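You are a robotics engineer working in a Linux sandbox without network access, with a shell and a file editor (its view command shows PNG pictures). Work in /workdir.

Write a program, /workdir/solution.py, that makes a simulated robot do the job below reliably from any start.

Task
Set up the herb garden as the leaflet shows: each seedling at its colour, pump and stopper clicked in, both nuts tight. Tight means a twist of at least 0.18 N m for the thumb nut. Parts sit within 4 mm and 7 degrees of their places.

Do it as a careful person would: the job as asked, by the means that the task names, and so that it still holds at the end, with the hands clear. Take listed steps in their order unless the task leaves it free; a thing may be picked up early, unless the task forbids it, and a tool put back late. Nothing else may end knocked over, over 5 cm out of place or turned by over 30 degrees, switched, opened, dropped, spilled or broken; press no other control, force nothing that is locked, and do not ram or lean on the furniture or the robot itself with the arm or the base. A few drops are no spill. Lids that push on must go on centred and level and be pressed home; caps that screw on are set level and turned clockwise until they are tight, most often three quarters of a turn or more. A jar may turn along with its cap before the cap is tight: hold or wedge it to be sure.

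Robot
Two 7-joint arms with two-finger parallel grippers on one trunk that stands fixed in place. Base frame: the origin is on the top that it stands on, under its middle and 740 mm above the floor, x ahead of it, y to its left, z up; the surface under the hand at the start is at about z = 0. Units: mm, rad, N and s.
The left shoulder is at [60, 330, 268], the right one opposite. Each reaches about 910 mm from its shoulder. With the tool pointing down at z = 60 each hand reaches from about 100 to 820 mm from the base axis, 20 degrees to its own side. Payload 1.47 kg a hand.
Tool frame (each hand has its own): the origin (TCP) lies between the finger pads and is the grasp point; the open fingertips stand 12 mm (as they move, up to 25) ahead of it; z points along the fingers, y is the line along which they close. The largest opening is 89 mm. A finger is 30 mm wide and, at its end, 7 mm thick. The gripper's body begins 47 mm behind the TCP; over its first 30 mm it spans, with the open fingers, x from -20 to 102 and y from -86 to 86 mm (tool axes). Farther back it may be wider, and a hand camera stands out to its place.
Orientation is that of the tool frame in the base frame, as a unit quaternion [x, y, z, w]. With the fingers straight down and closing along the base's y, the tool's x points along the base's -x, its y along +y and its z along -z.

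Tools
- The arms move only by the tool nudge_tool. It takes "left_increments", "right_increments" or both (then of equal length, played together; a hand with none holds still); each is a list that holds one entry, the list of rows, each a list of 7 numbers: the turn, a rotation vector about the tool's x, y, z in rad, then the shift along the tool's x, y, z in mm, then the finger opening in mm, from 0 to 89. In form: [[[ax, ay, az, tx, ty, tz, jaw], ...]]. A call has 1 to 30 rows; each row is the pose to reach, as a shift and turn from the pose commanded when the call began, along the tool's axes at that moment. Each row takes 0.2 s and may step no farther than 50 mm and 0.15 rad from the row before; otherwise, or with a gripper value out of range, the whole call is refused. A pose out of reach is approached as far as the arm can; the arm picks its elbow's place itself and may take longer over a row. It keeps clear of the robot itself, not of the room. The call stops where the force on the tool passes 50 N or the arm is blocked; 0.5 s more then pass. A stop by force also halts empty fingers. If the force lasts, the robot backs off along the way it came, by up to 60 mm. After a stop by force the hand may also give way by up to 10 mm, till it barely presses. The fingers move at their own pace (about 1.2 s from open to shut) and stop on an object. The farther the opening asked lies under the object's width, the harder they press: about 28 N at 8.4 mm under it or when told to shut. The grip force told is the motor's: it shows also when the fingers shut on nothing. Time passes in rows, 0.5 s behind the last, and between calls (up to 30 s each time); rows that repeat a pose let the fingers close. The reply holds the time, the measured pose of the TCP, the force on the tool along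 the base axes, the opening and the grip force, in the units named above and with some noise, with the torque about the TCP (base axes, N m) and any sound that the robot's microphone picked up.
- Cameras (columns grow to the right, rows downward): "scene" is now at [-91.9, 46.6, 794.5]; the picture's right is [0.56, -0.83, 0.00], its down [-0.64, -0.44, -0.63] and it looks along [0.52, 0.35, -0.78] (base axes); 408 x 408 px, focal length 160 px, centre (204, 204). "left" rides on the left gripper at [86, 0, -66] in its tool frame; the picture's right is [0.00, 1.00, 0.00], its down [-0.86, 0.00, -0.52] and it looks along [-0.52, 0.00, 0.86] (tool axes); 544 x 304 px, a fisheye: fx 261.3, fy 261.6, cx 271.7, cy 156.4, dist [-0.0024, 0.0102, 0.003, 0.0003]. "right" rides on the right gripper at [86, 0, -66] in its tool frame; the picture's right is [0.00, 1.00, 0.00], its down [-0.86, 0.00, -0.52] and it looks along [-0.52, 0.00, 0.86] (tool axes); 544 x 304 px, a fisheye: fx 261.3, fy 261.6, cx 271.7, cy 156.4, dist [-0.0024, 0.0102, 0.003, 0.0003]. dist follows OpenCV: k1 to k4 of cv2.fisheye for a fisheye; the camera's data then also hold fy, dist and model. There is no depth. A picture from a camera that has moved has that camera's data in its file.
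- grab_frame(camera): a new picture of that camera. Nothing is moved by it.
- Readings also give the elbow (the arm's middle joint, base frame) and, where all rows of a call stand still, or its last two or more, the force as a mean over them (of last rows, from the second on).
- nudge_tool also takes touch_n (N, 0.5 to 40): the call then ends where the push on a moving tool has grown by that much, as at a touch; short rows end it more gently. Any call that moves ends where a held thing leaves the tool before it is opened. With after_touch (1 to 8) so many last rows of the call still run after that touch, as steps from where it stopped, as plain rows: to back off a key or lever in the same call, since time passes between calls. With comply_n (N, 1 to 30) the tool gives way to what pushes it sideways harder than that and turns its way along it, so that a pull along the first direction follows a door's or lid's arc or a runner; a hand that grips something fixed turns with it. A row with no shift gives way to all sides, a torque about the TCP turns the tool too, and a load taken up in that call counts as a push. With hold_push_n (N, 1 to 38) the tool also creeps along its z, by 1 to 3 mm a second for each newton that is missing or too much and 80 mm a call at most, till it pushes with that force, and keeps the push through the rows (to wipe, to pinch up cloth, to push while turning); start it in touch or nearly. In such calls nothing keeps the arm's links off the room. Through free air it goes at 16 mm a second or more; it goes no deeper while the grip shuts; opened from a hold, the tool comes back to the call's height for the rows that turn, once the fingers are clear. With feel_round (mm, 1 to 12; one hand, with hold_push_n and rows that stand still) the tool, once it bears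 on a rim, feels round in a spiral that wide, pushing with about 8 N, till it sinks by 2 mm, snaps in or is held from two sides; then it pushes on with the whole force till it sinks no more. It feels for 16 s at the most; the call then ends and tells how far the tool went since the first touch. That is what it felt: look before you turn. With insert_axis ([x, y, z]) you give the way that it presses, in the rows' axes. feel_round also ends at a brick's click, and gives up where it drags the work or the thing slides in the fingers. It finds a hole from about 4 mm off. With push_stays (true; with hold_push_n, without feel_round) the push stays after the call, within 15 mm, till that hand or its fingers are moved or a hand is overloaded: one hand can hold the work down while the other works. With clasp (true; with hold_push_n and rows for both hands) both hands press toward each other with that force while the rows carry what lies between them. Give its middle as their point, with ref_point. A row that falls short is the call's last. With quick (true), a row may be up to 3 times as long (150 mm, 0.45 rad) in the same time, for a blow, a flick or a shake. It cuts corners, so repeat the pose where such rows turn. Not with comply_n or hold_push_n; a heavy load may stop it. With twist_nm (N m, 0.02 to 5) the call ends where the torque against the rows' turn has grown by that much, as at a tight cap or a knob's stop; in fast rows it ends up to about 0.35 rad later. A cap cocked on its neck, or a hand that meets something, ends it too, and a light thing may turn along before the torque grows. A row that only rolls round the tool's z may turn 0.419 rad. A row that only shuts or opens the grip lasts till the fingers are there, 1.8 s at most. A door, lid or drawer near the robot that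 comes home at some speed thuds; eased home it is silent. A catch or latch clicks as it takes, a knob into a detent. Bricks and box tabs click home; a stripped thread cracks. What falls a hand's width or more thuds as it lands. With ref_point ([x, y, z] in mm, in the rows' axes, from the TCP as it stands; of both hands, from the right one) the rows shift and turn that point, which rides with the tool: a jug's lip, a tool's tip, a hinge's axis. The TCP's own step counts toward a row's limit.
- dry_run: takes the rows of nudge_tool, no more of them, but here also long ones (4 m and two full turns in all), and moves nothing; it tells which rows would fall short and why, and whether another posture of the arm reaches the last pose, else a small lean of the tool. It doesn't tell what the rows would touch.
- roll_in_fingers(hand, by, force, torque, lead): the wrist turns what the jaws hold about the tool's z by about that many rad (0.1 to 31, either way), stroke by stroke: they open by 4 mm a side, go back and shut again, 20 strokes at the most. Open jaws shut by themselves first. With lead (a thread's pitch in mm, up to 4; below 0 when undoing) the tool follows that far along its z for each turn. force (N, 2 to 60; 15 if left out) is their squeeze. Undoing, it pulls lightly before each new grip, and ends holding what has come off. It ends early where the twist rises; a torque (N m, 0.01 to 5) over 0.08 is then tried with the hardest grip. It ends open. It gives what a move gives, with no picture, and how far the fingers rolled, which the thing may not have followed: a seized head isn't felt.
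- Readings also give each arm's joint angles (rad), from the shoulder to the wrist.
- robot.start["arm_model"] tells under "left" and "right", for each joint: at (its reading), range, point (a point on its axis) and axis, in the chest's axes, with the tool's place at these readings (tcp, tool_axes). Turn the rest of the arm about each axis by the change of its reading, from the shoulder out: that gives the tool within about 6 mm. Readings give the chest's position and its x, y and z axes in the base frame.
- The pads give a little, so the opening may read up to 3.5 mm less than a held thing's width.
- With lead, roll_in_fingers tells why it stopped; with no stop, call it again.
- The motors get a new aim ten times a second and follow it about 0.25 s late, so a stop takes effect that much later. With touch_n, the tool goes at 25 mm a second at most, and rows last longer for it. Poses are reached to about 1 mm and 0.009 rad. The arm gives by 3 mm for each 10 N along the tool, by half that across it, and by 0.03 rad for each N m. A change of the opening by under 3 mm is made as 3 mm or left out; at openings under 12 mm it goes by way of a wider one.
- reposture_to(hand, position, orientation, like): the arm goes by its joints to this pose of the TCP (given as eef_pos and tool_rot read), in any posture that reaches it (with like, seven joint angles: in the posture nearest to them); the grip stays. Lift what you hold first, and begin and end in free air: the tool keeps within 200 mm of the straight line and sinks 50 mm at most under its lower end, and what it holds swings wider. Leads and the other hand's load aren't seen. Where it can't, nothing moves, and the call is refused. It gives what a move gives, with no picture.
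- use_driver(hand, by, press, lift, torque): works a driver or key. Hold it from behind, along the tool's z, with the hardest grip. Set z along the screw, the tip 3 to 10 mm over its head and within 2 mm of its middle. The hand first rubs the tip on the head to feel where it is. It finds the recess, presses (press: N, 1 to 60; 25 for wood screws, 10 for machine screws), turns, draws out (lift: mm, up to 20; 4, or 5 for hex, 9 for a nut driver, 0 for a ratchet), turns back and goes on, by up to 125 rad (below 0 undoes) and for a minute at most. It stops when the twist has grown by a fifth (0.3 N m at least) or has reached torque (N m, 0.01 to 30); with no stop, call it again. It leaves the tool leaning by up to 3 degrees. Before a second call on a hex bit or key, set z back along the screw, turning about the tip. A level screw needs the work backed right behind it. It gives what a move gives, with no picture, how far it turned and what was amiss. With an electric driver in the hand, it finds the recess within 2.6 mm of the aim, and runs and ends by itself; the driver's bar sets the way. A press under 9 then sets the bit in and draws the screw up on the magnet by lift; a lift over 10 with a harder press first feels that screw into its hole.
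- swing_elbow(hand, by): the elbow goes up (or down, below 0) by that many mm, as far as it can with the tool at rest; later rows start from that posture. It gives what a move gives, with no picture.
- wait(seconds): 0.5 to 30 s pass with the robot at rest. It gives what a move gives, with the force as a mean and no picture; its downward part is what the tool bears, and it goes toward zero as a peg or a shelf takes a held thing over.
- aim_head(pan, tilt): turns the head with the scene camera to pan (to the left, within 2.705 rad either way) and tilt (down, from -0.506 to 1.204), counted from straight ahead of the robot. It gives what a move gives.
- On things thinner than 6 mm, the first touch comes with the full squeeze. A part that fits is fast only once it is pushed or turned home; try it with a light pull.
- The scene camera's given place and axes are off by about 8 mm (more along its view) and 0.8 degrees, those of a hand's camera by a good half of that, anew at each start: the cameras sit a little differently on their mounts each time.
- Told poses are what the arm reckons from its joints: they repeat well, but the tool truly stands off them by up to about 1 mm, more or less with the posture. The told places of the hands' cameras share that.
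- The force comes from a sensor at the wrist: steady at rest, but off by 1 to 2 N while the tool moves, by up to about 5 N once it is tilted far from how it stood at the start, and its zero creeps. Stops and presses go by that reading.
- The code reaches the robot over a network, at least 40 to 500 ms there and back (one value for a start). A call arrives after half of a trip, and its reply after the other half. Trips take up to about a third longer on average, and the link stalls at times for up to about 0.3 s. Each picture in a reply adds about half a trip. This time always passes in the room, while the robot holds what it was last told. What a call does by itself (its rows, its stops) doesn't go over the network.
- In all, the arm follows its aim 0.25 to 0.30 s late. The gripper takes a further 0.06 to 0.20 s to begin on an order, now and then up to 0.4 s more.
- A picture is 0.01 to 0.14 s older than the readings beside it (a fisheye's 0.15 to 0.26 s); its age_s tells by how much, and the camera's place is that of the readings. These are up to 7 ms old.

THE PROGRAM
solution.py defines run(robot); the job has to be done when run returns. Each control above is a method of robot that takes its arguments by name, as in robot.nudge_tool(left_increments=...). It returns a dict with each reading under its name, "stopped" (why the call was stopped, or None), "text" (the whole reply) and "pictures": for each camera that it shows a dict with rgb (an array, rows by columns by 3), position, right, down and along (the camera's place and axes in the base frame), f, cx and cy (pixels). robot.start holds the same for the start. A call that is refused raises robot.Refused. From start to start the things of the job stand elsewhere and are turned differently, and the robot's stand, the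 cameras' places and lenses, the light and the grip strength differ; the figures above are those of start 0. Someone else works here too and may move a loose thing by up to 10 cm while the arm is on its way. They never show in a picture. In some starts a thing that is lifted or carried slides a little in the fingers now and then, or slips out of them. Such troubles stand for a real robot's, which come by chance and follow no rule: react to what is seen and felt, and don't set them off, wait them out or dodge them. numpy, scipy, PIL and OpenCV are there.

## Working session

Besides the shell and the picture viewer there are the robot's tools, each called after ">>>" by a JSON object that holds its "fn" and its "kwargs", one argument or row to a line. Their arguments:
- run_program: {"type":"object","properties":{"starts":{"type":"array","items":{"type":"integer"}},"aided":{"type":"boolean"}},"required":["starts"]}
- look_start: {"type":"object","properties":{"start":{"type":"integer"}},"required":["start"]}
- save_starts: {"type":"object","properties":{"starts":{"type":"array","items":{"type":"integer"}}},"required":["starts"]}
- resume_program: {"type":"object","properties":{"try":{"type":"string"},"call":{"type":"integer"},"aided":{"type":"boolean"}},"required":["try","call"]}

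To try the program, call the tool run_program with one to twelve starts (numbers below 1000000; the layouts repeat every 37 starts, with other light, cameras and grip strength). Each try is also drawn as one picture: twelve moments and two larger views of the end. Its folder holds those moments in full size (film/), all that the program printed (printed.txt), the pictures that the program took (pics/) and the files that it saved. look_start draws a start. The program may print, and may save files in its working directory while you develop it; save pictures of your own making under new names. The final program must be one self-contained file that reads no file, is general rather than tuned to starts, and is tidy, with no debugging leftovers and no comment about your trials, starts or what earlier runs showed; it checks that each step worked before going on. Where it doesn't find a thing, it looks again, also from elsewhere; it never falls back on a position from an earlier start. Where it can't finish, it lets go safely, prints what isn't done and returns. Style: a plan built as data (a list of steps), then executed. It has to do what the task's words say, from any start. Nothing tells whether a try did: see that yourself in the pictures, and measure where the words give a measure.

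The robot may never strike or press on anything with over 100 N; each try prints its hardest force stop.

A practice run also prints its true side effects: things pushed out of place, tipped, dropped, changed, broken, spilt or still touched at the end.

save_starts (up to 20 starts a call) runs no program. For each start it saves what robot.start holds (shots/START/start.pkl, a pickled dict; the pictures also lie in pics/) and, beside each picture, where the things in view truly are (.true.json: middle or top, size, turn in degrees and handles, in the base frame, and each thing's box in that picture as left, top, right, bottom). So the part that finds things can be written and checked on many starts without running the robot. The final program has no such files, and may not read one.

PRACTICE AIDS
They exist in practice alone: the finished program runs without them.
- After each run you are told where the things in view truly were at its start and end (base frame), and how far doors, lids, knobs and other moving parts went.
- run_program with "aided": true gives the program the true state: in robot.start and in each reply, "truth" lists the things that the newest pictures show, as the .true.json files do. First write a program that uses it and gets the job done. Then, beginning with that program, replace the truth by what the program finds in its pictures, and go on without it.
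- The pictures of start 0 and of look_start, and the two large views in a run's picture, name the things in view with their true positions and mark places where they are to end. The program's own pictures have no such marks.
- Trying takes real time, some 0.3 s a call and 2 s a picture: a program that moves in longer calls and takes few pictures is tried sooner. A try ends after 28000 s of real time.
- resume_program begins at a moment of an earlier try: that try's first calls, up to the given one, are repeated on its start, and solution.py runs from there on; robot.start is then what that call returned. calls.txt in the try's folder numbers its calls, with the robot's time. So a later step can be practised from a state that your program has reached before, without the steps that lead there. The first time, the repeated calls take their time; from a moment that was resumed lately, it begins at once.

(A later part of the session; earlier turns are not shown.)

View /workdir/pics/m.png

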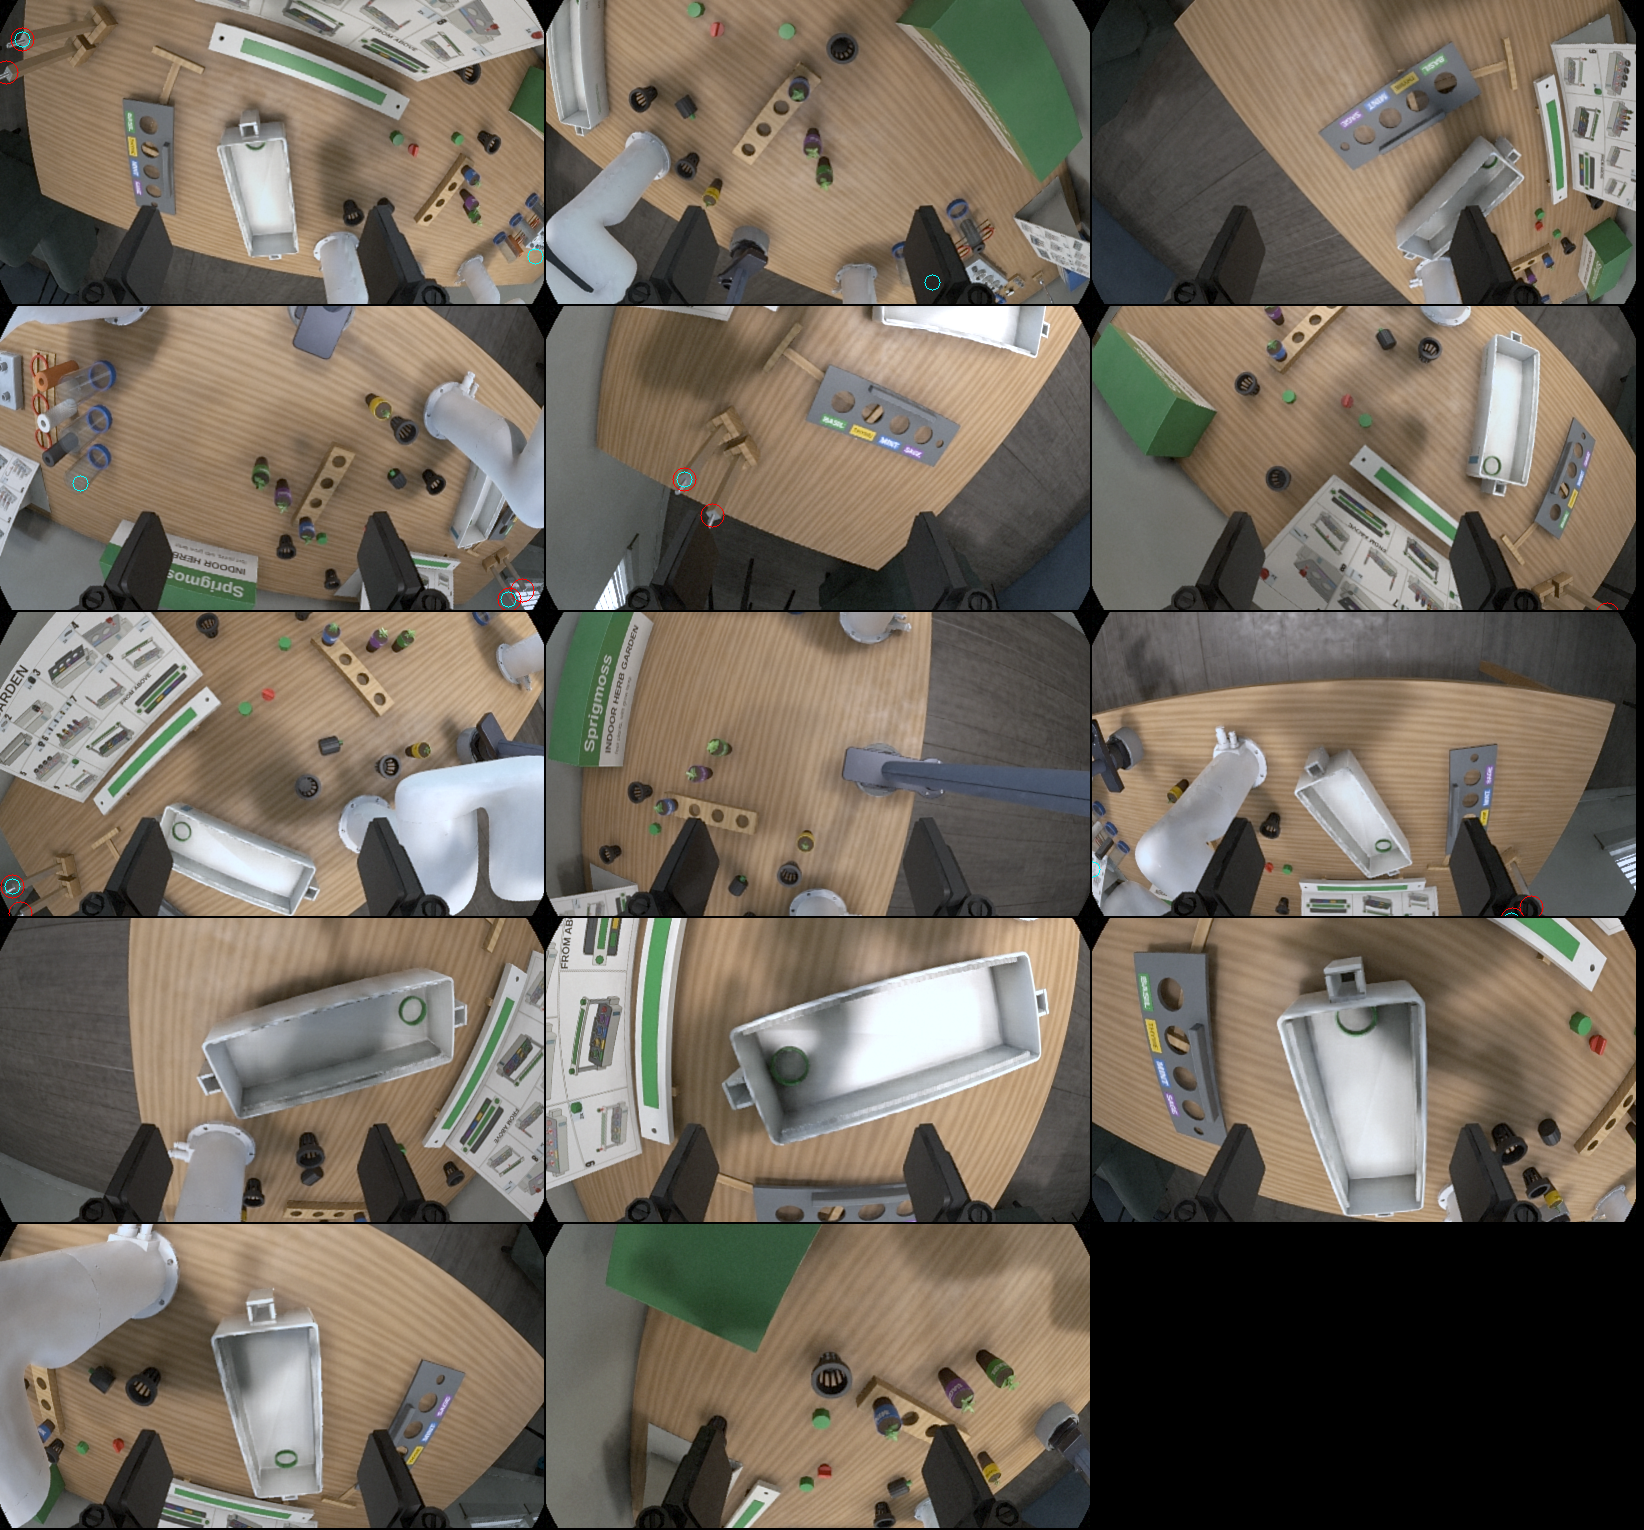

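```bash
cd /workdir; ls; wc -l src/*.py; cat src/g_bench.py
```

```text
dev
old_caches
pics
runs
shots
solution.py
src
start0
surveys
tools
   187 src/a_geometry.py
   265 src/b_models.py
   280 src/c_vision.py
   223 src/d_finding.py
   114 src/e_arms.py
   288 src/f_rig.py
   238 src/g_bench.py
   186 src/h_grasps.py
   215 src/i_job.py
   262 src/j_steps.py
  2258 total
# ---------------------------------------------------------------- the two hands at the table

PARKING = ((150, 540, 410), (90, 250, 560), (40, 250, 560), (0, 230, 560), (-35, 230, 560))
TALLEST = 270
MOUNT_PLAY = np.array([4, 4, 7, 0.008, 0.008, 0.008])


class Bench:
    """Moves the hands about the table and keeps track of what stands on it."""

    def __init__(self, robot):
        self.link = Link(robot)
        self.hands = [Hand(self.link, side) for side in ("left", "right")]
        self.things = [Thing(name) for name, kind in KINDS.items() for _ in range(kind.count)]
        pictures = robot.start["pictures"]
        scene = View(pictures["scene"], gains=white_balance(pictures["scene"]))
        self.wall = find_wall([scene] + [hand.view(pictures[hand.side]) for hand in self.hands])
        self.middle = carry(inverse(self.wall), scene.onto(scene.centre, 0.0))[1]
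        self.area = (-840, -40), (self.middle - 720, self.middle + 800)
        self.unexplored = [block(around(6000), around(6000), (0, TALLEST))]
        self.doubts, self.spots = [], np.zeros((0, 3))
        self.fixed = HEAD_POLE + [solid for hand in self.hands for solid in hand.arm.column()]
        self.parking = {hand: self.parking_posture(hand) for hand in self.hands}

    def named(self, name):
        return [thing for thing in self.things if thing.name == name]

    def other(self, hand):
        return self.hands[hand is self.hands[0]]

    def resting(self, *without):
        carried = [hand.load for hand in self.hands]
        return [thing for thing in self.things if thing.pose is not None and thing not in (*without, *carried)]

    def solids(self, *without):
        return [TABLE_TOP, block((-25, 500), around(6000), (0, 2000), pose=self.wall), *self.unexplored,
                *(piece.placed(thing.pose) for thing in self.resting(*without) for piece in thing.kind.hull)]

    def scenery(self, point, *without):
        """The things that may stand before or behind a point in a close picture."""
        near = [thing for thing in self.resting(*without) if norm(thing.middle[:2] - point[:2]) < thing.kind.reach + 200]
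        robot = [solid for solid in self.fixed if solid.distance(point) < 250]
        return [(robot, np.eye(4))] * bool(robot) + [(thing.kind.model, thing.pose) for thing in near]

    def relocate(self, thing, pose):
        """Notes that a thing has moved, and with it all that is fitted together with it."""
        motion = pose @ np.linalg.inv(thing.pose)
        for member in self.things:
            if member.root is thing.root:
                member.pose = motion @ member.pose

    def free_spots(self, thing, kind, towards):
        """Poses for a thing on the bare table in the attitude of a kind, well apart and the handiest first."""
        spots = self.spots[self.spots[:, 2] > min(kind.reach + 30, 110)] * (1, 1, 0)
        detour = norm(spots - thing.middle) + 0.5 * norm(spots - towards) + 2 * np.maximum(norm(spots) - 500, 0)
        balls, solids, chosen = part_balls(kind), self.solids(thing)[1:], []
        for spot in spots[np.argsort(detour)]:
            if len(chosen) < 30 and all(norm(spot - other) > 60 for other in chosen):
                poses = np.array([standing(spot, yaw) @ kind.rest for yaw in kind.headings(np.pi / 4)])
                clear = poses[clearance(balls_at(poses, balls), solids + HEAD_POLE) > 30]
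                chosen += [spot] * bool(len(clear))
                yield from clear

    def body(self, hand, parked=True):
        """The rest of the robot, as it stands or as it will once the other hand is parked."""
        other = self.other(hand)
        return HEAD_POLE + other.solids(self.parking[other] if parked else other.joints)

    def parking_posture(self, hand):
        """A posture as far from the other arm's work as an arm can swing to without nearing the wall."""
        arm, outward = hand.arm, np.sign(hand.arm.base[1]) * DEG
        for bearing, radius, height in PARKING:
            sweep = np.linspace(arm.bearing(origin(hand.pose)), bearing * outward, 12)
            way = arm.base + np.c_[np.cos(sweep), np.sin(sweep), 0 * sweep] * np.r_[[200] * 11, radius][:, None]
            if carry(inverse(self.wall), way)[:, 0].max() < -170:
                break
        return arm.postures([tool_down(way[-1] + height * UP, bearing * outward + np.pi)])[0][0]

    def park(self, hand):
        pose = hand.arm.poses(self.parking[hand][None])[0]
        if norm(origin(hand.pose) - origin(pose)) > 10:
            hand.go(pose, self.solids(), self.body(hand, parked=False))

    def travel(self, hand, goal):
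        """Brings a hand to a pose by a clear way, with the other hand parked."""
        self.park(self.other(hand))
        hand.go(goal, self.solids(), self.body(hand))

    def sight(self, camera, points, solids=()):
        """How well a hand's camera in a pose would show each of the points, from 0 to 1."""
        local = carry(inverse(camera), points)
        distance = norm(local)
        across, down = (unit(local[:, :2]) * np.arccos(local[:, 2:] / distance[:, None])).T
        seen = (np.abs(across) < 0.9) & (np.abs(down) < 0.52) & ((down < 0.1) | (np.abs(across) < 0.25))
        if solids:
            seen[seen] = first_hits(solids, origin(camera), points[seen] - origin(camera))[0] > 1
        return seen * np.minimum(520 / distance, 1) ** 2

    def blinds(self, hand, joints):
        """What may stand between a hand's camera and the table."""
        upright = [piece.placed(thing.pose) for thing in self.resting() if thing.name in BY_THE_WALL for piece in thing.kind.hull]
        return upright + self.fixed + hand.arm.links(joints)

    def vantages(self, hands, points, weights, aims, distance, used):
        """Hands and clear poses by how much they show of the weighted points, unlike the views used so far."""
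        turns = np.array([tool_down((0, 0, 0), yaw * DEG, pitch * DEG) for pitch in (-31, -15, 0) for yaw in range(0, 360, 20)])
        offsets = -distance * (turns @ CAMERA)[:, :3, 2] - (turns @ CAMERA)[:, :3, 3]
        poses = np.array([shift(*(aim + offset)) @ turn for aim in aims for offset, turn in zip(offsets, turns)])
        choices = []
        for hand in hands:
            near = poses[(norm(poses[:, :2, 3] - hand.arm.base[:2]) < 760) & (poses[:, 0, 3] > -150)]
            if not len(near):
                continue
            joints, reached = hand.arm.postures(near, margin=0.25)
            idle = bool(used) and used[-1].mount is not hand.mount
            for pose, posture in zip(near[reached], joints[reached]):
                novelty = min([2, *(norm(turn_between(view.tool, pose)) + norm(origin(view.tool) - origin(pose)) / 300 for view in used)])
                appeal = novelty / (1 + 0.15 * idle + 0.05 * np.abs(posture - hand.joints).max() + 0.1 * abs(posture[4]))
                choices.append((appeal * self.sight(pose @ CAMERA, points) @ weights, appeal, hand, pose, posture))
        solids, bodies, checked = self.solids(), {hand: self.body(hand) for hand in hands}, []
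        for hope, appeal, hand, pose, posture in sorted(choices, key=lambda choice: -choice[0])[:300]:
            while checked and checked[-1][0] >= hope:
                yield checked.pop()[1:]
            if hope > 0 and min(hand.room(posture[None], solids, bodies[hand], 89))[0] > 30:
                gain = appeal * self.sight(pose @ CAMERA, points, self.blinds(hand, posture)) @ weights
                checked = sorted([*checked, (gain, hand, pose)], key=lambda choice: choice[0])
        yield from (choice[1:] for choice in reversed(checked))

    def snapshot(self, hands, points, weights, aims, distance, views):
        """Adds a picture from the best vantage that a hand can get to, and returns that hand."""
        for hand, pose in itertools.islice(self.vantages(hands, points, weights, aims, distance, views), 8):
            with contextlib.suppress(NoWay):
                self.travel(hand, pose)
                views.append(hand.look())
                return hand
        return None

    def views_of(self, hand, thing, distances):
        """Pictures of a thing from different sides, as many as the hand can get."""
        points, views = carry(thing.pose, thing.kind.corners), []
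        aims = [carry(thing.pose, (share * thing.kind.reach, 0, thing.kind.height)) for share in (0, -0.5, 0.5)]
        for distance in distances:
            self.snapshot([hand], points, np.ones(len(points)), aims, distance, views)
        return views

    def survey(self, focus=None):
        """Looks over the table, first round a focus if there is one, till the things without a pose are found."""
        lost = [thing for thing in self.things if thing.pose is None]
        points, aims = (level_grid(self.wall, *self.area, cell).reshape(-1, 3) for cell in (50, 190))
        unseen, views, before = np.ones(len(points)), [], []
        if focus is not None:
            aims = np.vstack([aims, focus * (1, 1, 0)])

        def trust(point):
            aside = abs(carry(inverse(self.wall), point)[1] - self.middle - 100) if focus is None else 2 * norm(point - focus)
            return 0.4 ** sum(norm((point - doubt)[:2]) < 25 for doubt in self.doubts) / (1 + (aside / 700) ** 4)

        for radius, looks in zip((110, 200, 400, 1000, 2000), (6 if focus is None else 2, 3, 3, 4, 4)):
            wanted = 1 if focus is None else np.exp(-0.5 * (norm(points - focus) / radius) ** 2)
            for _ in range(looks):
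                if hand := self.snapshot(self.hands, points, unseen * wanted, aims, 520 if focus is None else 420, views):
                    unseen *= 1 - 0.7 * self.sight(views[-1].pose, points, self.blinds(hand, hand.joints))
            for thing in lost:
                thing.pose = None
            chart = Chart(views, self.wall, *self.area, 4.0)
            scores = search(chart, self.things, self.fixed, trust, spilt=focus is not None)
            doubtful = [thing for thing, score in scores.items() if score < 0.6
                        and not any(name == thing.name and norm(thing.middle - place) < 25 for name, place in before)]
            if len(scores) == len(lost) and not doubtful:
                break
            before = [(thing.name, thing.middle) for thing in scores]
            points = np.vstack([points, *(carry(thing.pose, (0, 0, thing.kind.height)) for thing in doubtful)])
            unseen = np.append(unseen, [25 * (0.7 - scores[thing]) for thing in doubtful])
        if focus is None:
            self.unexplored, self.spots = [], chart.bare_spots()
        for thing in lost:
            if thing.pose is None:
                raise GiveUp(f"the {thing.name} was not found")
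        return views

    def explore(self):
        """Finds everything, and the spots of bare table that are clear of the wooden rests under the parts."""
        views = self.survey()
        for hand in self.hands:
            views += self.calibrate(hand, views)
        for thing in self.things:
            if thing.name not in BY_THE_WALL:
                thing.pose = measure(thing, views, 8, self.scenery(thing.middle, thing), turned=True).pose
            if thing.kind.support:
                footprint = thing.kind.hull[0].placed(standing(origin(thing.pose) * (1, 1, 0) - UP, heading(thing.pose)))
                self.spots[:, 2] = np.minimum(self.spots[:, 2], footprint.distance(self.spots * (1, 1, 0)) - 25)

    def examine(self, thing, slack, spilt=False):
        """Measures a thing closely from several sides and tells whether it is there. If spilt, it may lie any way."""
        hand = min(self.hands, key=lambda hand: norm(thing.middle - hand.arm.base))
        views = self.views_of(hand, thing, (320, 280, 400) if thing.kind.reach > SMALL else (220, 220, 340))
        if not views:
            return False
        others, place = self.scenery(thing.middle, thing), standing(thing.middle * (1, 1, 0))
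        guesses = [thing] + [Thing(thing.name, place @ kind.rest) for kind in ATTITUDES[thing.name] if spilt and kind is not thing.kind]
        fit = max((measure(guess, views, slack, others, turned=spilt) for guess in guesses), key=lambda fit: fit.quality)
        note("locate", thing, fit)
        if fit.quality > 0.4:
            self.relocate(thing, fit.pose)
        return fit.quality > 0.4

    def seek(self, thing):
        """Finds a thing again that is not where it was taken to be."""
        if (thing.base or thing.askew or thing.kind.reach > SMALL) and self.examine(thing, 25):
            return
        if thing.base or any(rider.base is thing for rider in self.things):
            raise Trouble(f"the {thing.name} cannot be made out")
        former, focus = thing.pose, thing.middle * (1, 1, 0)
        for _ in range(3):
            thing.pose, thing.askew = None, False
            try:
                self.survey(focus)
            finally:
                thing.pose = former if thing.pose is None else thing.pose
            if self.examine(thing, 10, spilt=True):
                return
            self.doubts.append(thing.middle)

    def calibrate(self, hand, far_views):
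        """Finds how a hand's camera sits on its mount from several views of one thing, and returns those."""
        for thing in [*self.named("tank"), *self.named("deck"), *self.named("lamp"), *self.named("basket")]:
            if norm(thing.middle - hand.arm.base) < 640:
                views = self.views_of(hand, thing, (300, 220, 220, 300))
                if len(views) >= 3:
                    own = views + [view for view in far_views if view.mount is hand.mount]
                    others = self.scenery(thing.middle, thing)
                    thing.pose = measure(thing, own, 10, others, turned=True).pose
                    fit = measure(thing, own, 8, others, MOUNT_PLAY)
                    if fit.quality > 0.4:
                        thing.pose = fit.pose
                        return views
                    hand.mount[:] = 0
        return []
```

```bash
cd /workdir; cat src/a_geometry.py src/b_models.py
```

```text
"""Assembles the indoor herb garden in the order of its leaflet.

The hand cameras find every part by matching a model of it to their pictures.
Each part is picked up, checked in the fingers, set in its place and checked again.
Lengths are in mm, angles in rad and forces in N; a pose is a 4 x 4 matrix.
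"""
import contextlib
import copy
import functools
import itertools
from dataclasses import dataclass, replace
from typing import Callable

import cv2
import numpy as np
from scipy import ndimage
from scipy.spatial.transform import Rotation

DEG = np.pi / 180
UP = np.array([0.0, 0.0, 1.0])


# ---------------------------------------------------------------- geometry

def pose_of(point=(0, 0, 0), rotation=None):
    pose = np.eye(4)
    pose[:3, 3] = point
    if rotation is not None:
        pose[:3, :3] = rotation
    return pose


def shift(x=0.0, y=0.0, z=0.0):
    return pose_of((x, y, z))


def spin(x=0.0, y=0.0, z=0.0):
    return pose_of(rotation=Rotation.from_rotvec([x, y, z]).as_matrix())


def standing(point, yaw=0.0):
    return pose_of(point) @ spin(z=yaw)


def inverse(pose):
    return pose_of(-pose[:3, :3].T @ pose[:3, 3], pose[:3, :3].T)


def carry(pose, points):
    return np.asarray(points, float) @ pose[:3, :3].T + pose[:3, 3]


def raised(pose, height):
    return shift(z=height) @ pose


def origin(pose):
    return pose[:3, 3].copy()


def heading(pose):
    return np.arctan2(pose[1, 0], pose[0, 0])


def lean(pose):
    return np.arccos(np.clip(pose[2, 2], -1, 1))


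def turn_between(a, b):
    """The rotation vector from pose a to pose b, in a's axes."""
    return Rotation.from_matrix(a[:3, :3].T @ b[:3, :3]).as_rotvec()


def displaced(pose, step):
    """The pose after a shift step[:3] and a turn step[3:] in its own axes."""
    return pose @ pose_of(step[:3], Rotation.from_rotvec(step[3:6]).as_matrix())


def norm(vectors):
    return np.linalg.norm(vectors, axis=-1)


def unit(vectors):
    return vectors / np.maximum(norm(vectors), 1e-9)[..., None]


def wrap(angle):
    return (angle + np.pi) % (2 * np.pi) - np.pi


def tool_down(point, yaw, pitch=0.0):
    """A tool pose whose camera faces along yaw; pitch swings the fingers the same way."""
    return standing(point, yaw) @ spin(y=np.pi - pitch)


class Piece:
    """A convex prism or cone: the unit from which models, obstacles and the gripper are made.

    tone names its colour; a hollow piece is an opening in the solid piece listed before it.
    A crisp piece's outline shows even against its own tone, and a band has its tone only on its sides.
    """

    def __init__(self, outline, low, high, tone=None, taper=1.0, hollow=False, drawn=True, crisp=False, band=False, pose=None):
        outline = np.asarray(outline, float)
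        middle, count = outline.mean(0), len(outline)
        bottom = np.c_[middle + (outline - middle) * taper, np.full(count, low)]
        top = np.c_[outline, np.full(count, high)]
        if pose is not None:
            bottom, top = carry(pose, bottom), carry(pose, top)
        after = np.roll(np.arange(count), -1)
        axis = UP if pose is None else pose[:3, 2]
        self.normals = np.vstack([unit(np.cross(top[after] - top, top - bottom)), -axis, axis])
        self.offsets = np.sum(self.normals * np.vstack([top, bottom[0], top[0]]), 1)
        sides = np.arange(count)
        self.starts = np.vstack([top, bottom[after], bottom[after]])
        self.ends = np.vstack([top[after], bottom, top[after]])
        self.faces = np.vstack([np.c_[np.full(count, count + 1), sides],
                                np.c_[np.full(count, count), sides], np.c_[sides, after]])
        self.corners = np.vstack([bottom, top])
        self.tone, self.count = tone, count
        self.hollow, self.drawn, self.crisp, self.band = hollow, drawn and tone is not None, crisp, band

    def placed(self, pose):
        moved = copy.copy(self)
        moved.normals = self.normals @ pose[:3, :3].T
        moved.offsets = self.offsets + moved.normals @ pose[:3, 3]
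        moved.starts, moved.ends, moved.corners = (carry(pose, p) for p in (self.starts, self.ends, self.corners))
        return moved

    def distance(self, points):
        """A lower bound on the distance of points from the piece, negative inside."""
        return (points @ self.normals.T - self.offsets).max(-1)

    def crossing(self, eye, rays):
        """Where the lines eye + t * ray enter and leave the piece."""
        room = self.offsets - self.normals @ eye
        speed = rays @ self.normals.T
        time = room / np.where(np.abs(speed) < 1e-9, 1e-9, speed)
        return np.where(speed < -1e-9, time, -np.inf).max(-1), np.where(speed >= -1e-9, time, np.inf).min(-1)

    def outline(self, eye, spacing):
        """Points on the silhouette seen from eye, and the silhouette's direction at each."""
        facing = self.normals @ eye > self.offsets
        if self.hollow:
            facing[:self.count] = ~facing[:self.count]
        first, second = facing[self.faces[:, 0]], facing[self.faces[:, 1]]
        chosen = first != second
        if self.hollow:
            chosen[2 * self.count:] = False
        starts, runs = self.starts[chosen], (self.ends - self.starts)[chosen]
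        sense = np.where(first[chosen] != self.hollow, 1.0, -1.0)
        lengths = norm(runs)
        reach = np.cumsum(lengths)
        if not len(reach):
            return np.zeros((0, 3)), np.zeros((0, 3))
        along = np.arange(spacing / 2, reach[-1], spacing)
        index = np.searchsorted(reach, along)
        share = 1 - (reach[index] - along) / lengths[index]
        return starts[index] + runs[index] * share[:, None], unit(runs[index]) * sense[index, None]


def block(xs, ys, zs, tone=None, corner=0.0, **options):
    (x0, x1), (y0, y1) = sorted(xs), sorted(ys)
    outline = []
    for k, (x, y) in enumerate([(x1 - corner, y1 - corner), (x0 + corner, y1 - corner),
                                (x0 + corner, y0 + corner), (x1 - corner, y0 + corner)]):
        for angle in (k + np.linspace(0, 1, 4 if corner else 1)) * np.pi / 2:
            outline.append((x + corner * np.cos(angle), y + corner * np.sin(angle)))
    return Piece(outline, *sorted(zs), tone, **options)


def cone(radius, zs, tone=None, foot=None, at=(0, 0), **options):
    count = 32 if radius > 8 and tone else 16
    angles = np.arange(count) * 2 * np.pi / count
    outline = np.c_[np.cos(angles), np.sin(angles)] * radius * (1 + 3 / count ** 2) + at
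    return Piece(outline, *zs, tone, taper=(foot or radius) / radius, **options)


def around(size):
    return -size / 2, size / 2


def line_of(start, end, step, turn_step):
    """Evenly spaced poses on the straight way from start to end, without start."""
    run, turn = origin(end) - origin(start), turn_between(start, end)
    count = int(max(1, np.ceil(norm(run) / step), np.ceil(norm(turn) / turn_step)))
    return [shift(*run * k / count) @ start @ spin(*turn * k / count) for k in range(1, count + 1)]
# ---------------------------------------------------------------- the kit

SHADES = {
    "wood": [(124, 98, 73), (80, 62, 45), (165, 135, 105)],
    "white": [(195, 196, 192), (140, 140, 138)],
    "grey": [(72, 75, 79), (100, 101, 105)],
    "black": [(32, 30, 28), (16, 15, 14)],
    "green": [(63, 115, 68), (46, 62, 32), (75, 98, 56), (117, 149, 121)],
    "yellow": [(160, 134, 45), (104, 80, 24), (105, 80, 42)],
    "blue": [(47, 53, 75), (62, 66, 83), (125, 140, 187)],
    "purple": [(62, 40, 60), (153, 128, 185)],
    "red": [(145, 52, 43), (85, 35, 28)],
    "soil": [(34, 23, 14)],
}
TONES = {"shade": (120, 114, 107), "steel": (120, 120, 124), "mirror": (90, 76, 60),
         **{tone: shades[0] for tone, shades in SHADES.items()}}
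LOOKS = {"white": ("white", "grey"), "shade": ("white", "grey"), "steel": ("white", "grey", "blue"),
         "mirror": ("grey",), "grey": ("grey", "black", "blue"), "black": ("black", "grey"), "soil": ("soil", "black", "grey")}
WOOD = np.array(TONES["wood"], float)

HERBS = {"basil": "green", "thyme": "yellow", "mint": "blue", "sage": "purple"}
HOLES = {"basil": (-98.0, 2.0), "thyme": (-40.0, 2.0), "mint": (18.0, 2.0), "sage": (76.0, 2.0)}
RING_X, TANK_FLOOR, LEDGE, TANK_RIM = 120.0, 4.0, 60.0, 70.0
SOCKET_X, SOCKET_FLOOR, SOCKET_TOP = 164.0, 6.0, 60.0
DECK_LONG, DECK_WIDE = 290.0, 106.0
DECK_THICK, FIN_Y, FIN_THICK, FIN_TOP, STOPPER_X = 6.0, 41.6, 11.8, 24.0, 122.0
FLANGE, BASKET_RIM, BASKET_TOP, BASKET_FLOOR = 9.0, 40.0, 51.0, 3.0
POST_WIDE, POST_SHOULDER, POST_TOP = 16.0, 190.0, 218.0
LAMP_THICK, STUD_TOP, NUT_TOP, NUT_SEAT = 16.0, 12.0, 19.0, 14.0
ENDS = (-1, 1)


def white_block(xs, ys, height, corner=0.0):
    """A white block of which only the top's outline is reliable, as its sides lie in shade."""
    return [block(xs, ys, (height - 0.5, height), "white", corner),
            block(xs, ys, (0, height - 0.5), "shade", corner, drawn=False)]


def tank_model():
    inside = around(294), around(108.4)
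    pieces = []
    for piece in white_block(around(299.5), around(114.7), TANK_RIM, 7.5):
        pieces += [piece, block(*inside, (TANK_FLOOR, TANK_RIM), corner=5, hollow=True)]
    pieces += [block(*inside, (0, TANK_FLOOR + 0.1), "white", drawn=False),
               cone(21, (TANK_FLOOR, 12.2), "green", at=(RING_X, 0)),
               cone(17.85, (TANK_FLOOR, 12.2), "green", at=(RING_X, 0), hollow=True)]
    for end in ENDS:
        pieces += white_block((end * 150, end * 178), around(28), SOCKET_TOP)
    return pieces


def deck_model():
    plate = (0, DECK_THICK)
    pieces = [block(around(DECK_LONG), around(DECK_WIDE), plate, "grey"), cone(9.5, plate, "grey", at=(STOPPER_X, 0), hollow=True)]
    pieces += [cone(20, plate, "grey", at=hole, hollow=True) for hole in HOLES.values()]
    pieces += [block(around(139), np.add(FIN_Y, around(FIN_THICK)), (DECK_THICK, FIN_TOP), "grey")]
    return pieces + [block(np.add(HOLES[herb][0], around(46.3)), (-47.25, -29), (DECK_THICK, DECK_THICK + 0.2), tone)
                     for herb, tone in HERBS.items()]


def lamp_model():
    top = (LAMP_THICK, LAMP_THICK + 0.1)
    return [*white_block(around(360), around(46), LAMP_THICK), block(around(259), around(22.75), top, "green"),
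            *(cone(4, top, "black", at=(end * SOCKET_X, 0)) for end in ENDS)]


def seedling_model(tone):
    return [cone(16.9, (39.5, 64), tone, foot=15.8, band=True), cone(15.5, (0, 39.5), "soil", foot=11),
            cone(5, (68, 80), "green", drawn=False)]


def post_model():
    """Its sides mirror the table, so only its ends are gone by."""
    square, rim = (around(POST_WIDE), around(POST_WIDE)), POST_SHOULDER - 0.5
    return [block(*square, (rim, POST_SHOULDER), "steel"), cone(3, (POST_SHOULDER, POST_TOP), "steel"),
            block(*square, (172, rim), "mirror"), block(*square, (8, 172), "mirror", drawn=False), block(*square, (0, 8), "mirror")]


def lying_post_model():
    """The side that lies uppermost mirrors the light."""
    face, side = POST_WIDE / 2 - 0.5, (around(POST_WIDE), (0, POST_SHOULDER))
    return [block((face, POST_WIDE / 2), *side, "steel"), cone(3, (POST_SHOULDER, POST_TOP), "mirror"),
            block((-POST_WIDE / 2, face), *side, "mirror", drawn=False)]


def stopper_model(tab):
    return [cone(13, (10, 12.2), "red"), tab, cone(9.6, (0, 10), "red", foot=7.3)]


def leaflet_model():
    slope = spin(y=-np.pi / 3)
    return [block((0, 297), around(420), (-1, 0), "white", pose=slope),
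            *(block((x, x + 30), around(420), (-2, -1), "white", pose=slope, drawn=False) for x in (0, 130, 267))]


def tank_hull():
    walls = [block(around(300), (end * 54.2, end * 57.5), (0, TANK_RIM)) for end in ENDS]
    walls += [block((end * 147, end * 150), around(115), (0, TANK_RIM)) for end in ENDS]
    return walls + [block((end * 150, end * 178), around(28), (0, SOCKET_TOP)) for end in ENDS]


@dataclass(eq=False)
class Kind:
    """What a sort of part looks like, the room that it takes and how it is held.

    sides counts the turns about z that look alike; 0 stands for round. It is looked for on a support, with
    some play in height and lean. The fingers close along its y on a width about y = across, with their tips
    at one of the heights holds and slides along x; to keep clear of a neighbour they may lean sideways by one
    of the rolls. A part that has tipped over by tilt degrees is a kind of its own, held at z = waist.
    """
    model: list
    hull: list
    count: int = 1
    sides: int = 0
    support: float = 0.0
    play: tuple = (0.0, 0.0)
    width: float = 0.0
    across: float = 0.0
    holds: tuple = ()
    slides: tuple = (0,)
    rolls: tuple = (0,)
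    squeeze: float = 10.0
    tilt: float = 0.0
    waist: float = 0.0

    def __post_init__(self):
        self.corners = np.vstack([piece.corners for piece in self.hull])
        self.height = self.corners[:, 2].max()
        self.turns = np.array([spin(z=2 * np.pi * k / (self.sides or 24)) for k in range(self.sides or 24)])
        tipped = spin(y=-self.tilt * DEG) @ shift(z=-self.height / 2)
        self.rest = raised(tipped, -carry(tipped, self.corners)[:, 2].min())
        resting = carry(self.rest, self.corners)
        self.reach, self.top = norm(resting[:, :2]).max(), resting[:, 2].max()
        self.facets = 1 if self.tilt % 180 else self.sides

    def headings(self, step):
        """Turns about the vertical that give all its different looks."""
        return np.arange(0, 2 * np.pi / self.facets, step) if self.facets else np.zeros(1)


KINDS = {
    "lamp": Kind(lamp_model(), [block(around(360), around(46), (0, LAMP_THICK))],
                 sides=2, support=12, play=(10, 0.15), width=46, holds=(2.5, 6, 9), slides=(0, -25, 25), rolls=(0, -0.12, 0.12)),
    "deck": Kind(deck_model(), [block(around(DECK_LONG), around(DECK_WIDE), (0, DECK_THICK)),
                                block(around(140), np.add(FIN_Y, around(FIN_THICK)), (0, FIN_TOP))],
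                 sides=1, support=12, play=(10, 0.1), width=FIN_THICK, across=FIN_Y, holds=(8.5,),
                 slides=(0, -15, 15, -30, 30, -42, 42, -54, 54)),
    "tank": Kind(tank_model(), tank_hull(), sides=1),
    "carton": Kind([*(block(around(126), around(388), (z, z + 1), tone, drawn=False) for z, tone in ((0, "white"), (152, "green"))),
                    block(around(126), around(388), (0, 153), "green")], [block(around(140), around(410), (0, 160))], sides=2),
    "leaflet": Kind(leaflet_model(), [Piece([(-5, 0), (200, 0), (157, 266), (145, 266)], *around(434), pose=spin(x=np.pi / 2))],
                    sides=1),
    "stopper": Kind(stopper_model(block(around(22), around(7.7), (12.2, 24.8), "red")),
                    [cone(13, (0, 12)), block(around(21), around(8), (12, 26))], sides=2, width=8, holds=(13.5,)),
    **{herb: Kind(seedling_model(tone), [cone(17, (0, 64.5), foot=13), cone(15, (64.5, 86))],
                  support=2, play=(1, 0), width=32.5, holds=(51.5,), squeeze=3) for herb, tone in reversed(HERBS.items())},
    "basket": Kind([cone(23.6, (BASKET_RIM, BASKET_TOP), "black"), cone(19.5, (0, BASKET_RIM), "black", foot=14)],
                   [cone(23.6, (BASKET_RIM, BASKET_TOP)), cone(20, (0, BASKET_RIM), foot=14)],
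                   count=4, width=47.2, holds=(41.5,), squeeze=4),
    "pump": Kind([cone(16.4, (0, 34.5), "black"), cone(4.75, (34.5, 45.3), "green")], [cone(16.6, (0, 35)), cone(5, (35, 46))],
                 width=33.6, holds=(18, 6)),
    "nut": Kind([cone(12.2, (NUT_TOP - 0.1, NUT_TOP), "green", crisp=True), cone(12.1, (1.5, NUT_TOP - 0.1), "green", foot=12.6)],
                [cone(14, (0, NUT_TOP))], count=2, width=27.5, holds=(4,)),
    "post": Kind(post_model(),
                 [block(around(POST_WIDE), around(POST_WIDE), (0, POST_SHOULDER)), cone(3, (POST_SHOULDER, POST_TOP))],
                 count=2, sides=4, support=6, width=POST_WIDE, holds=(158, 168)),
}


def toppled(name, tilt, waist, **changes):
    return replace(KINDS[name], tilt=tilt, waist=waist, support=0, play=(0, 0), holds=(2, 7), slides=(0, -5, -10), **changes)


LYING_TABS = {60: cone(8, (12.2, 24.8), "red", drawn=False), 124.5: block(around(7.7), around(22.5), (12.2, 24.8), "red")}
TOPPLED = {
    "stopper": [toppled("stopper", tilt, 11, model=stopper_model(tab), hull=stopper_model(tab), width=26)
                for tilt, tab in LYING_TABS.items()],
    **{herb: [toppled(herb, 83, 48)] for herb in HERBS},
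    "basket": [toppled("basket", 77, 44)],
    "pump": [toppled("pump", 90, 18)],
    "nut": [toppled("nut", 90, 11), toppled("nut", 180, 9)],
    "post": [toppled("post", 90, 125, model=lying_post_model(), hull=KINDS["post"].hull[:1])],
}
ATTITUDES = {name: [kind, *TOPPLED.get(name, [])] for name, kind in KINDS.items()}
STUD = [block((-16, 16), around(46), (-1, 0), "white", drawn=False), cone(4, (0, 0.1), "black"), cone(2.8, (0, STUD_TOP), "grey")]


@dataclass(eq=False)
class Thing:
    """One part or fixture, and the base to which it has been fitted. One that is askew may lie at any height and lean."""
    name: str
    pose: np.ndarray = None
    base: "Thing" = None
    askew: bool = False

    @property
    def root(self):
        return self.base.root if self.base else self

    @property
    def kind(self):
        return min(ATTITUDES[self.name], key=lambda kind: abs(kind.tilt * DEG - lean(self.pose)))

    @property
    def middle(self):
        return carry(self.pose, (0, 0, self.kind.height / 2))


# ---------------------------------------------------------------- the gripper

CAMERA = pose_of((86, 0, -66)) @ spin(y=-0.5435) @ spin(z=np.pi / 2)


def finger_tips(opening):
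    """How far the fingertips stand ahead of the TCP."""
    return 12 + 13 * np.sqrt(max(0.0, 1 - (opening / 89) ** 2))


def finger_pieces(opening):
    """The fingers as they hide things from the hand's own camera."""
    tip, inner = finger_tips(opening), opening / 2
    pieces = []
    for side in ENDS:
        pieces += [block((-16.5, 16.5), (side * (inner - 0.5), side * (inner + 8.5)), (tip - 22, tip + 1)),
                   block((-17, 17), (side * (inner - 0.5), side * (inner + 14)), (tip - 64, tip - 18)),
                   block((-17, 17), (side * (inner - 2), side * (inner + 24)), (tip - 70, tip - 34))]
    return pieces


OPEN_FINGERS = [block(around(28.5), (side * 44.5, side * 51.3), zs, tone) for side in ENDS
                for zs, tone in (((-7, 11.3), "black"), ((-40, -7), None))]


def shell(xs, ys, zs, spacing):
    """Points on the surface of a box, as balls of no radius."""
    axes = [np.linspace(low, high, int(np.ceil(abs(high - low) / spacing)) + 1) for low, high in (xs, ys, zs)]
    grid = np.stack(np.meshgrid(*axes, [0.0], indexing="ij"), -1)[..., 0, :]
    outer = np.ones(grid.shape[:3], bool)
    outer[1:-1, 1:-1, 1:-1] = False
    return grid[outer]


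def rod(start, end, radius, count):
    return np.c_[np.linspace(start, end, count), np.full(count, radius)]


@functools.cache
def gripper_balls(opening):
    """The gripper's shape as rows of x, y, z and radius in the tool frame."""
    tip, inner = finger_tips(opening), opening / 2
    knuckle = (0, 44 + 0.385 * opening, tip - 67 - 0.145 * opening)
    half = np.vstack([shell(around(30), (inner, inner + 7.3), (tip - 20, tip), 8),
                      shell(around(30), (inner + 4, inner + 13), (tip - 46, tip - 28), 15),
                      rod((0, inner + 11, tip - 47), knuckle, 9, 5), rod(knuckle, (0, 45, -82), 9, 3)])
    return np.vstack([half, half * (1, -1, 1, 1),
                      shell((-23, 31), around(104), (-75, -47), 15), shell((-34, 36), around(100), (-150, -92), 20),
                      shell((-58, -33), around(32), (-119, -82), 16), shell((80, 111), around(28), (-96, -65), 15),
                      rod((38, 0, -120), (85, 0, -88), 9, 4), rod((0, 0, -170), (0, 0, -250), 46, 3)])


def part_balls(kind):
    """Points on the edges of a part's hull, for checking its way while it is carried."""
    points = [np.linspace(a, b, int(norm(b - a) / 25) + 2) for piece in kind.hull
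              for a, b in zip(piece.starts, piece.ends) if piece.count == 4 or norm(b - a) > 9]
    return np.pad(np.vstack(points), ((0, 0), (0, 1)))
```

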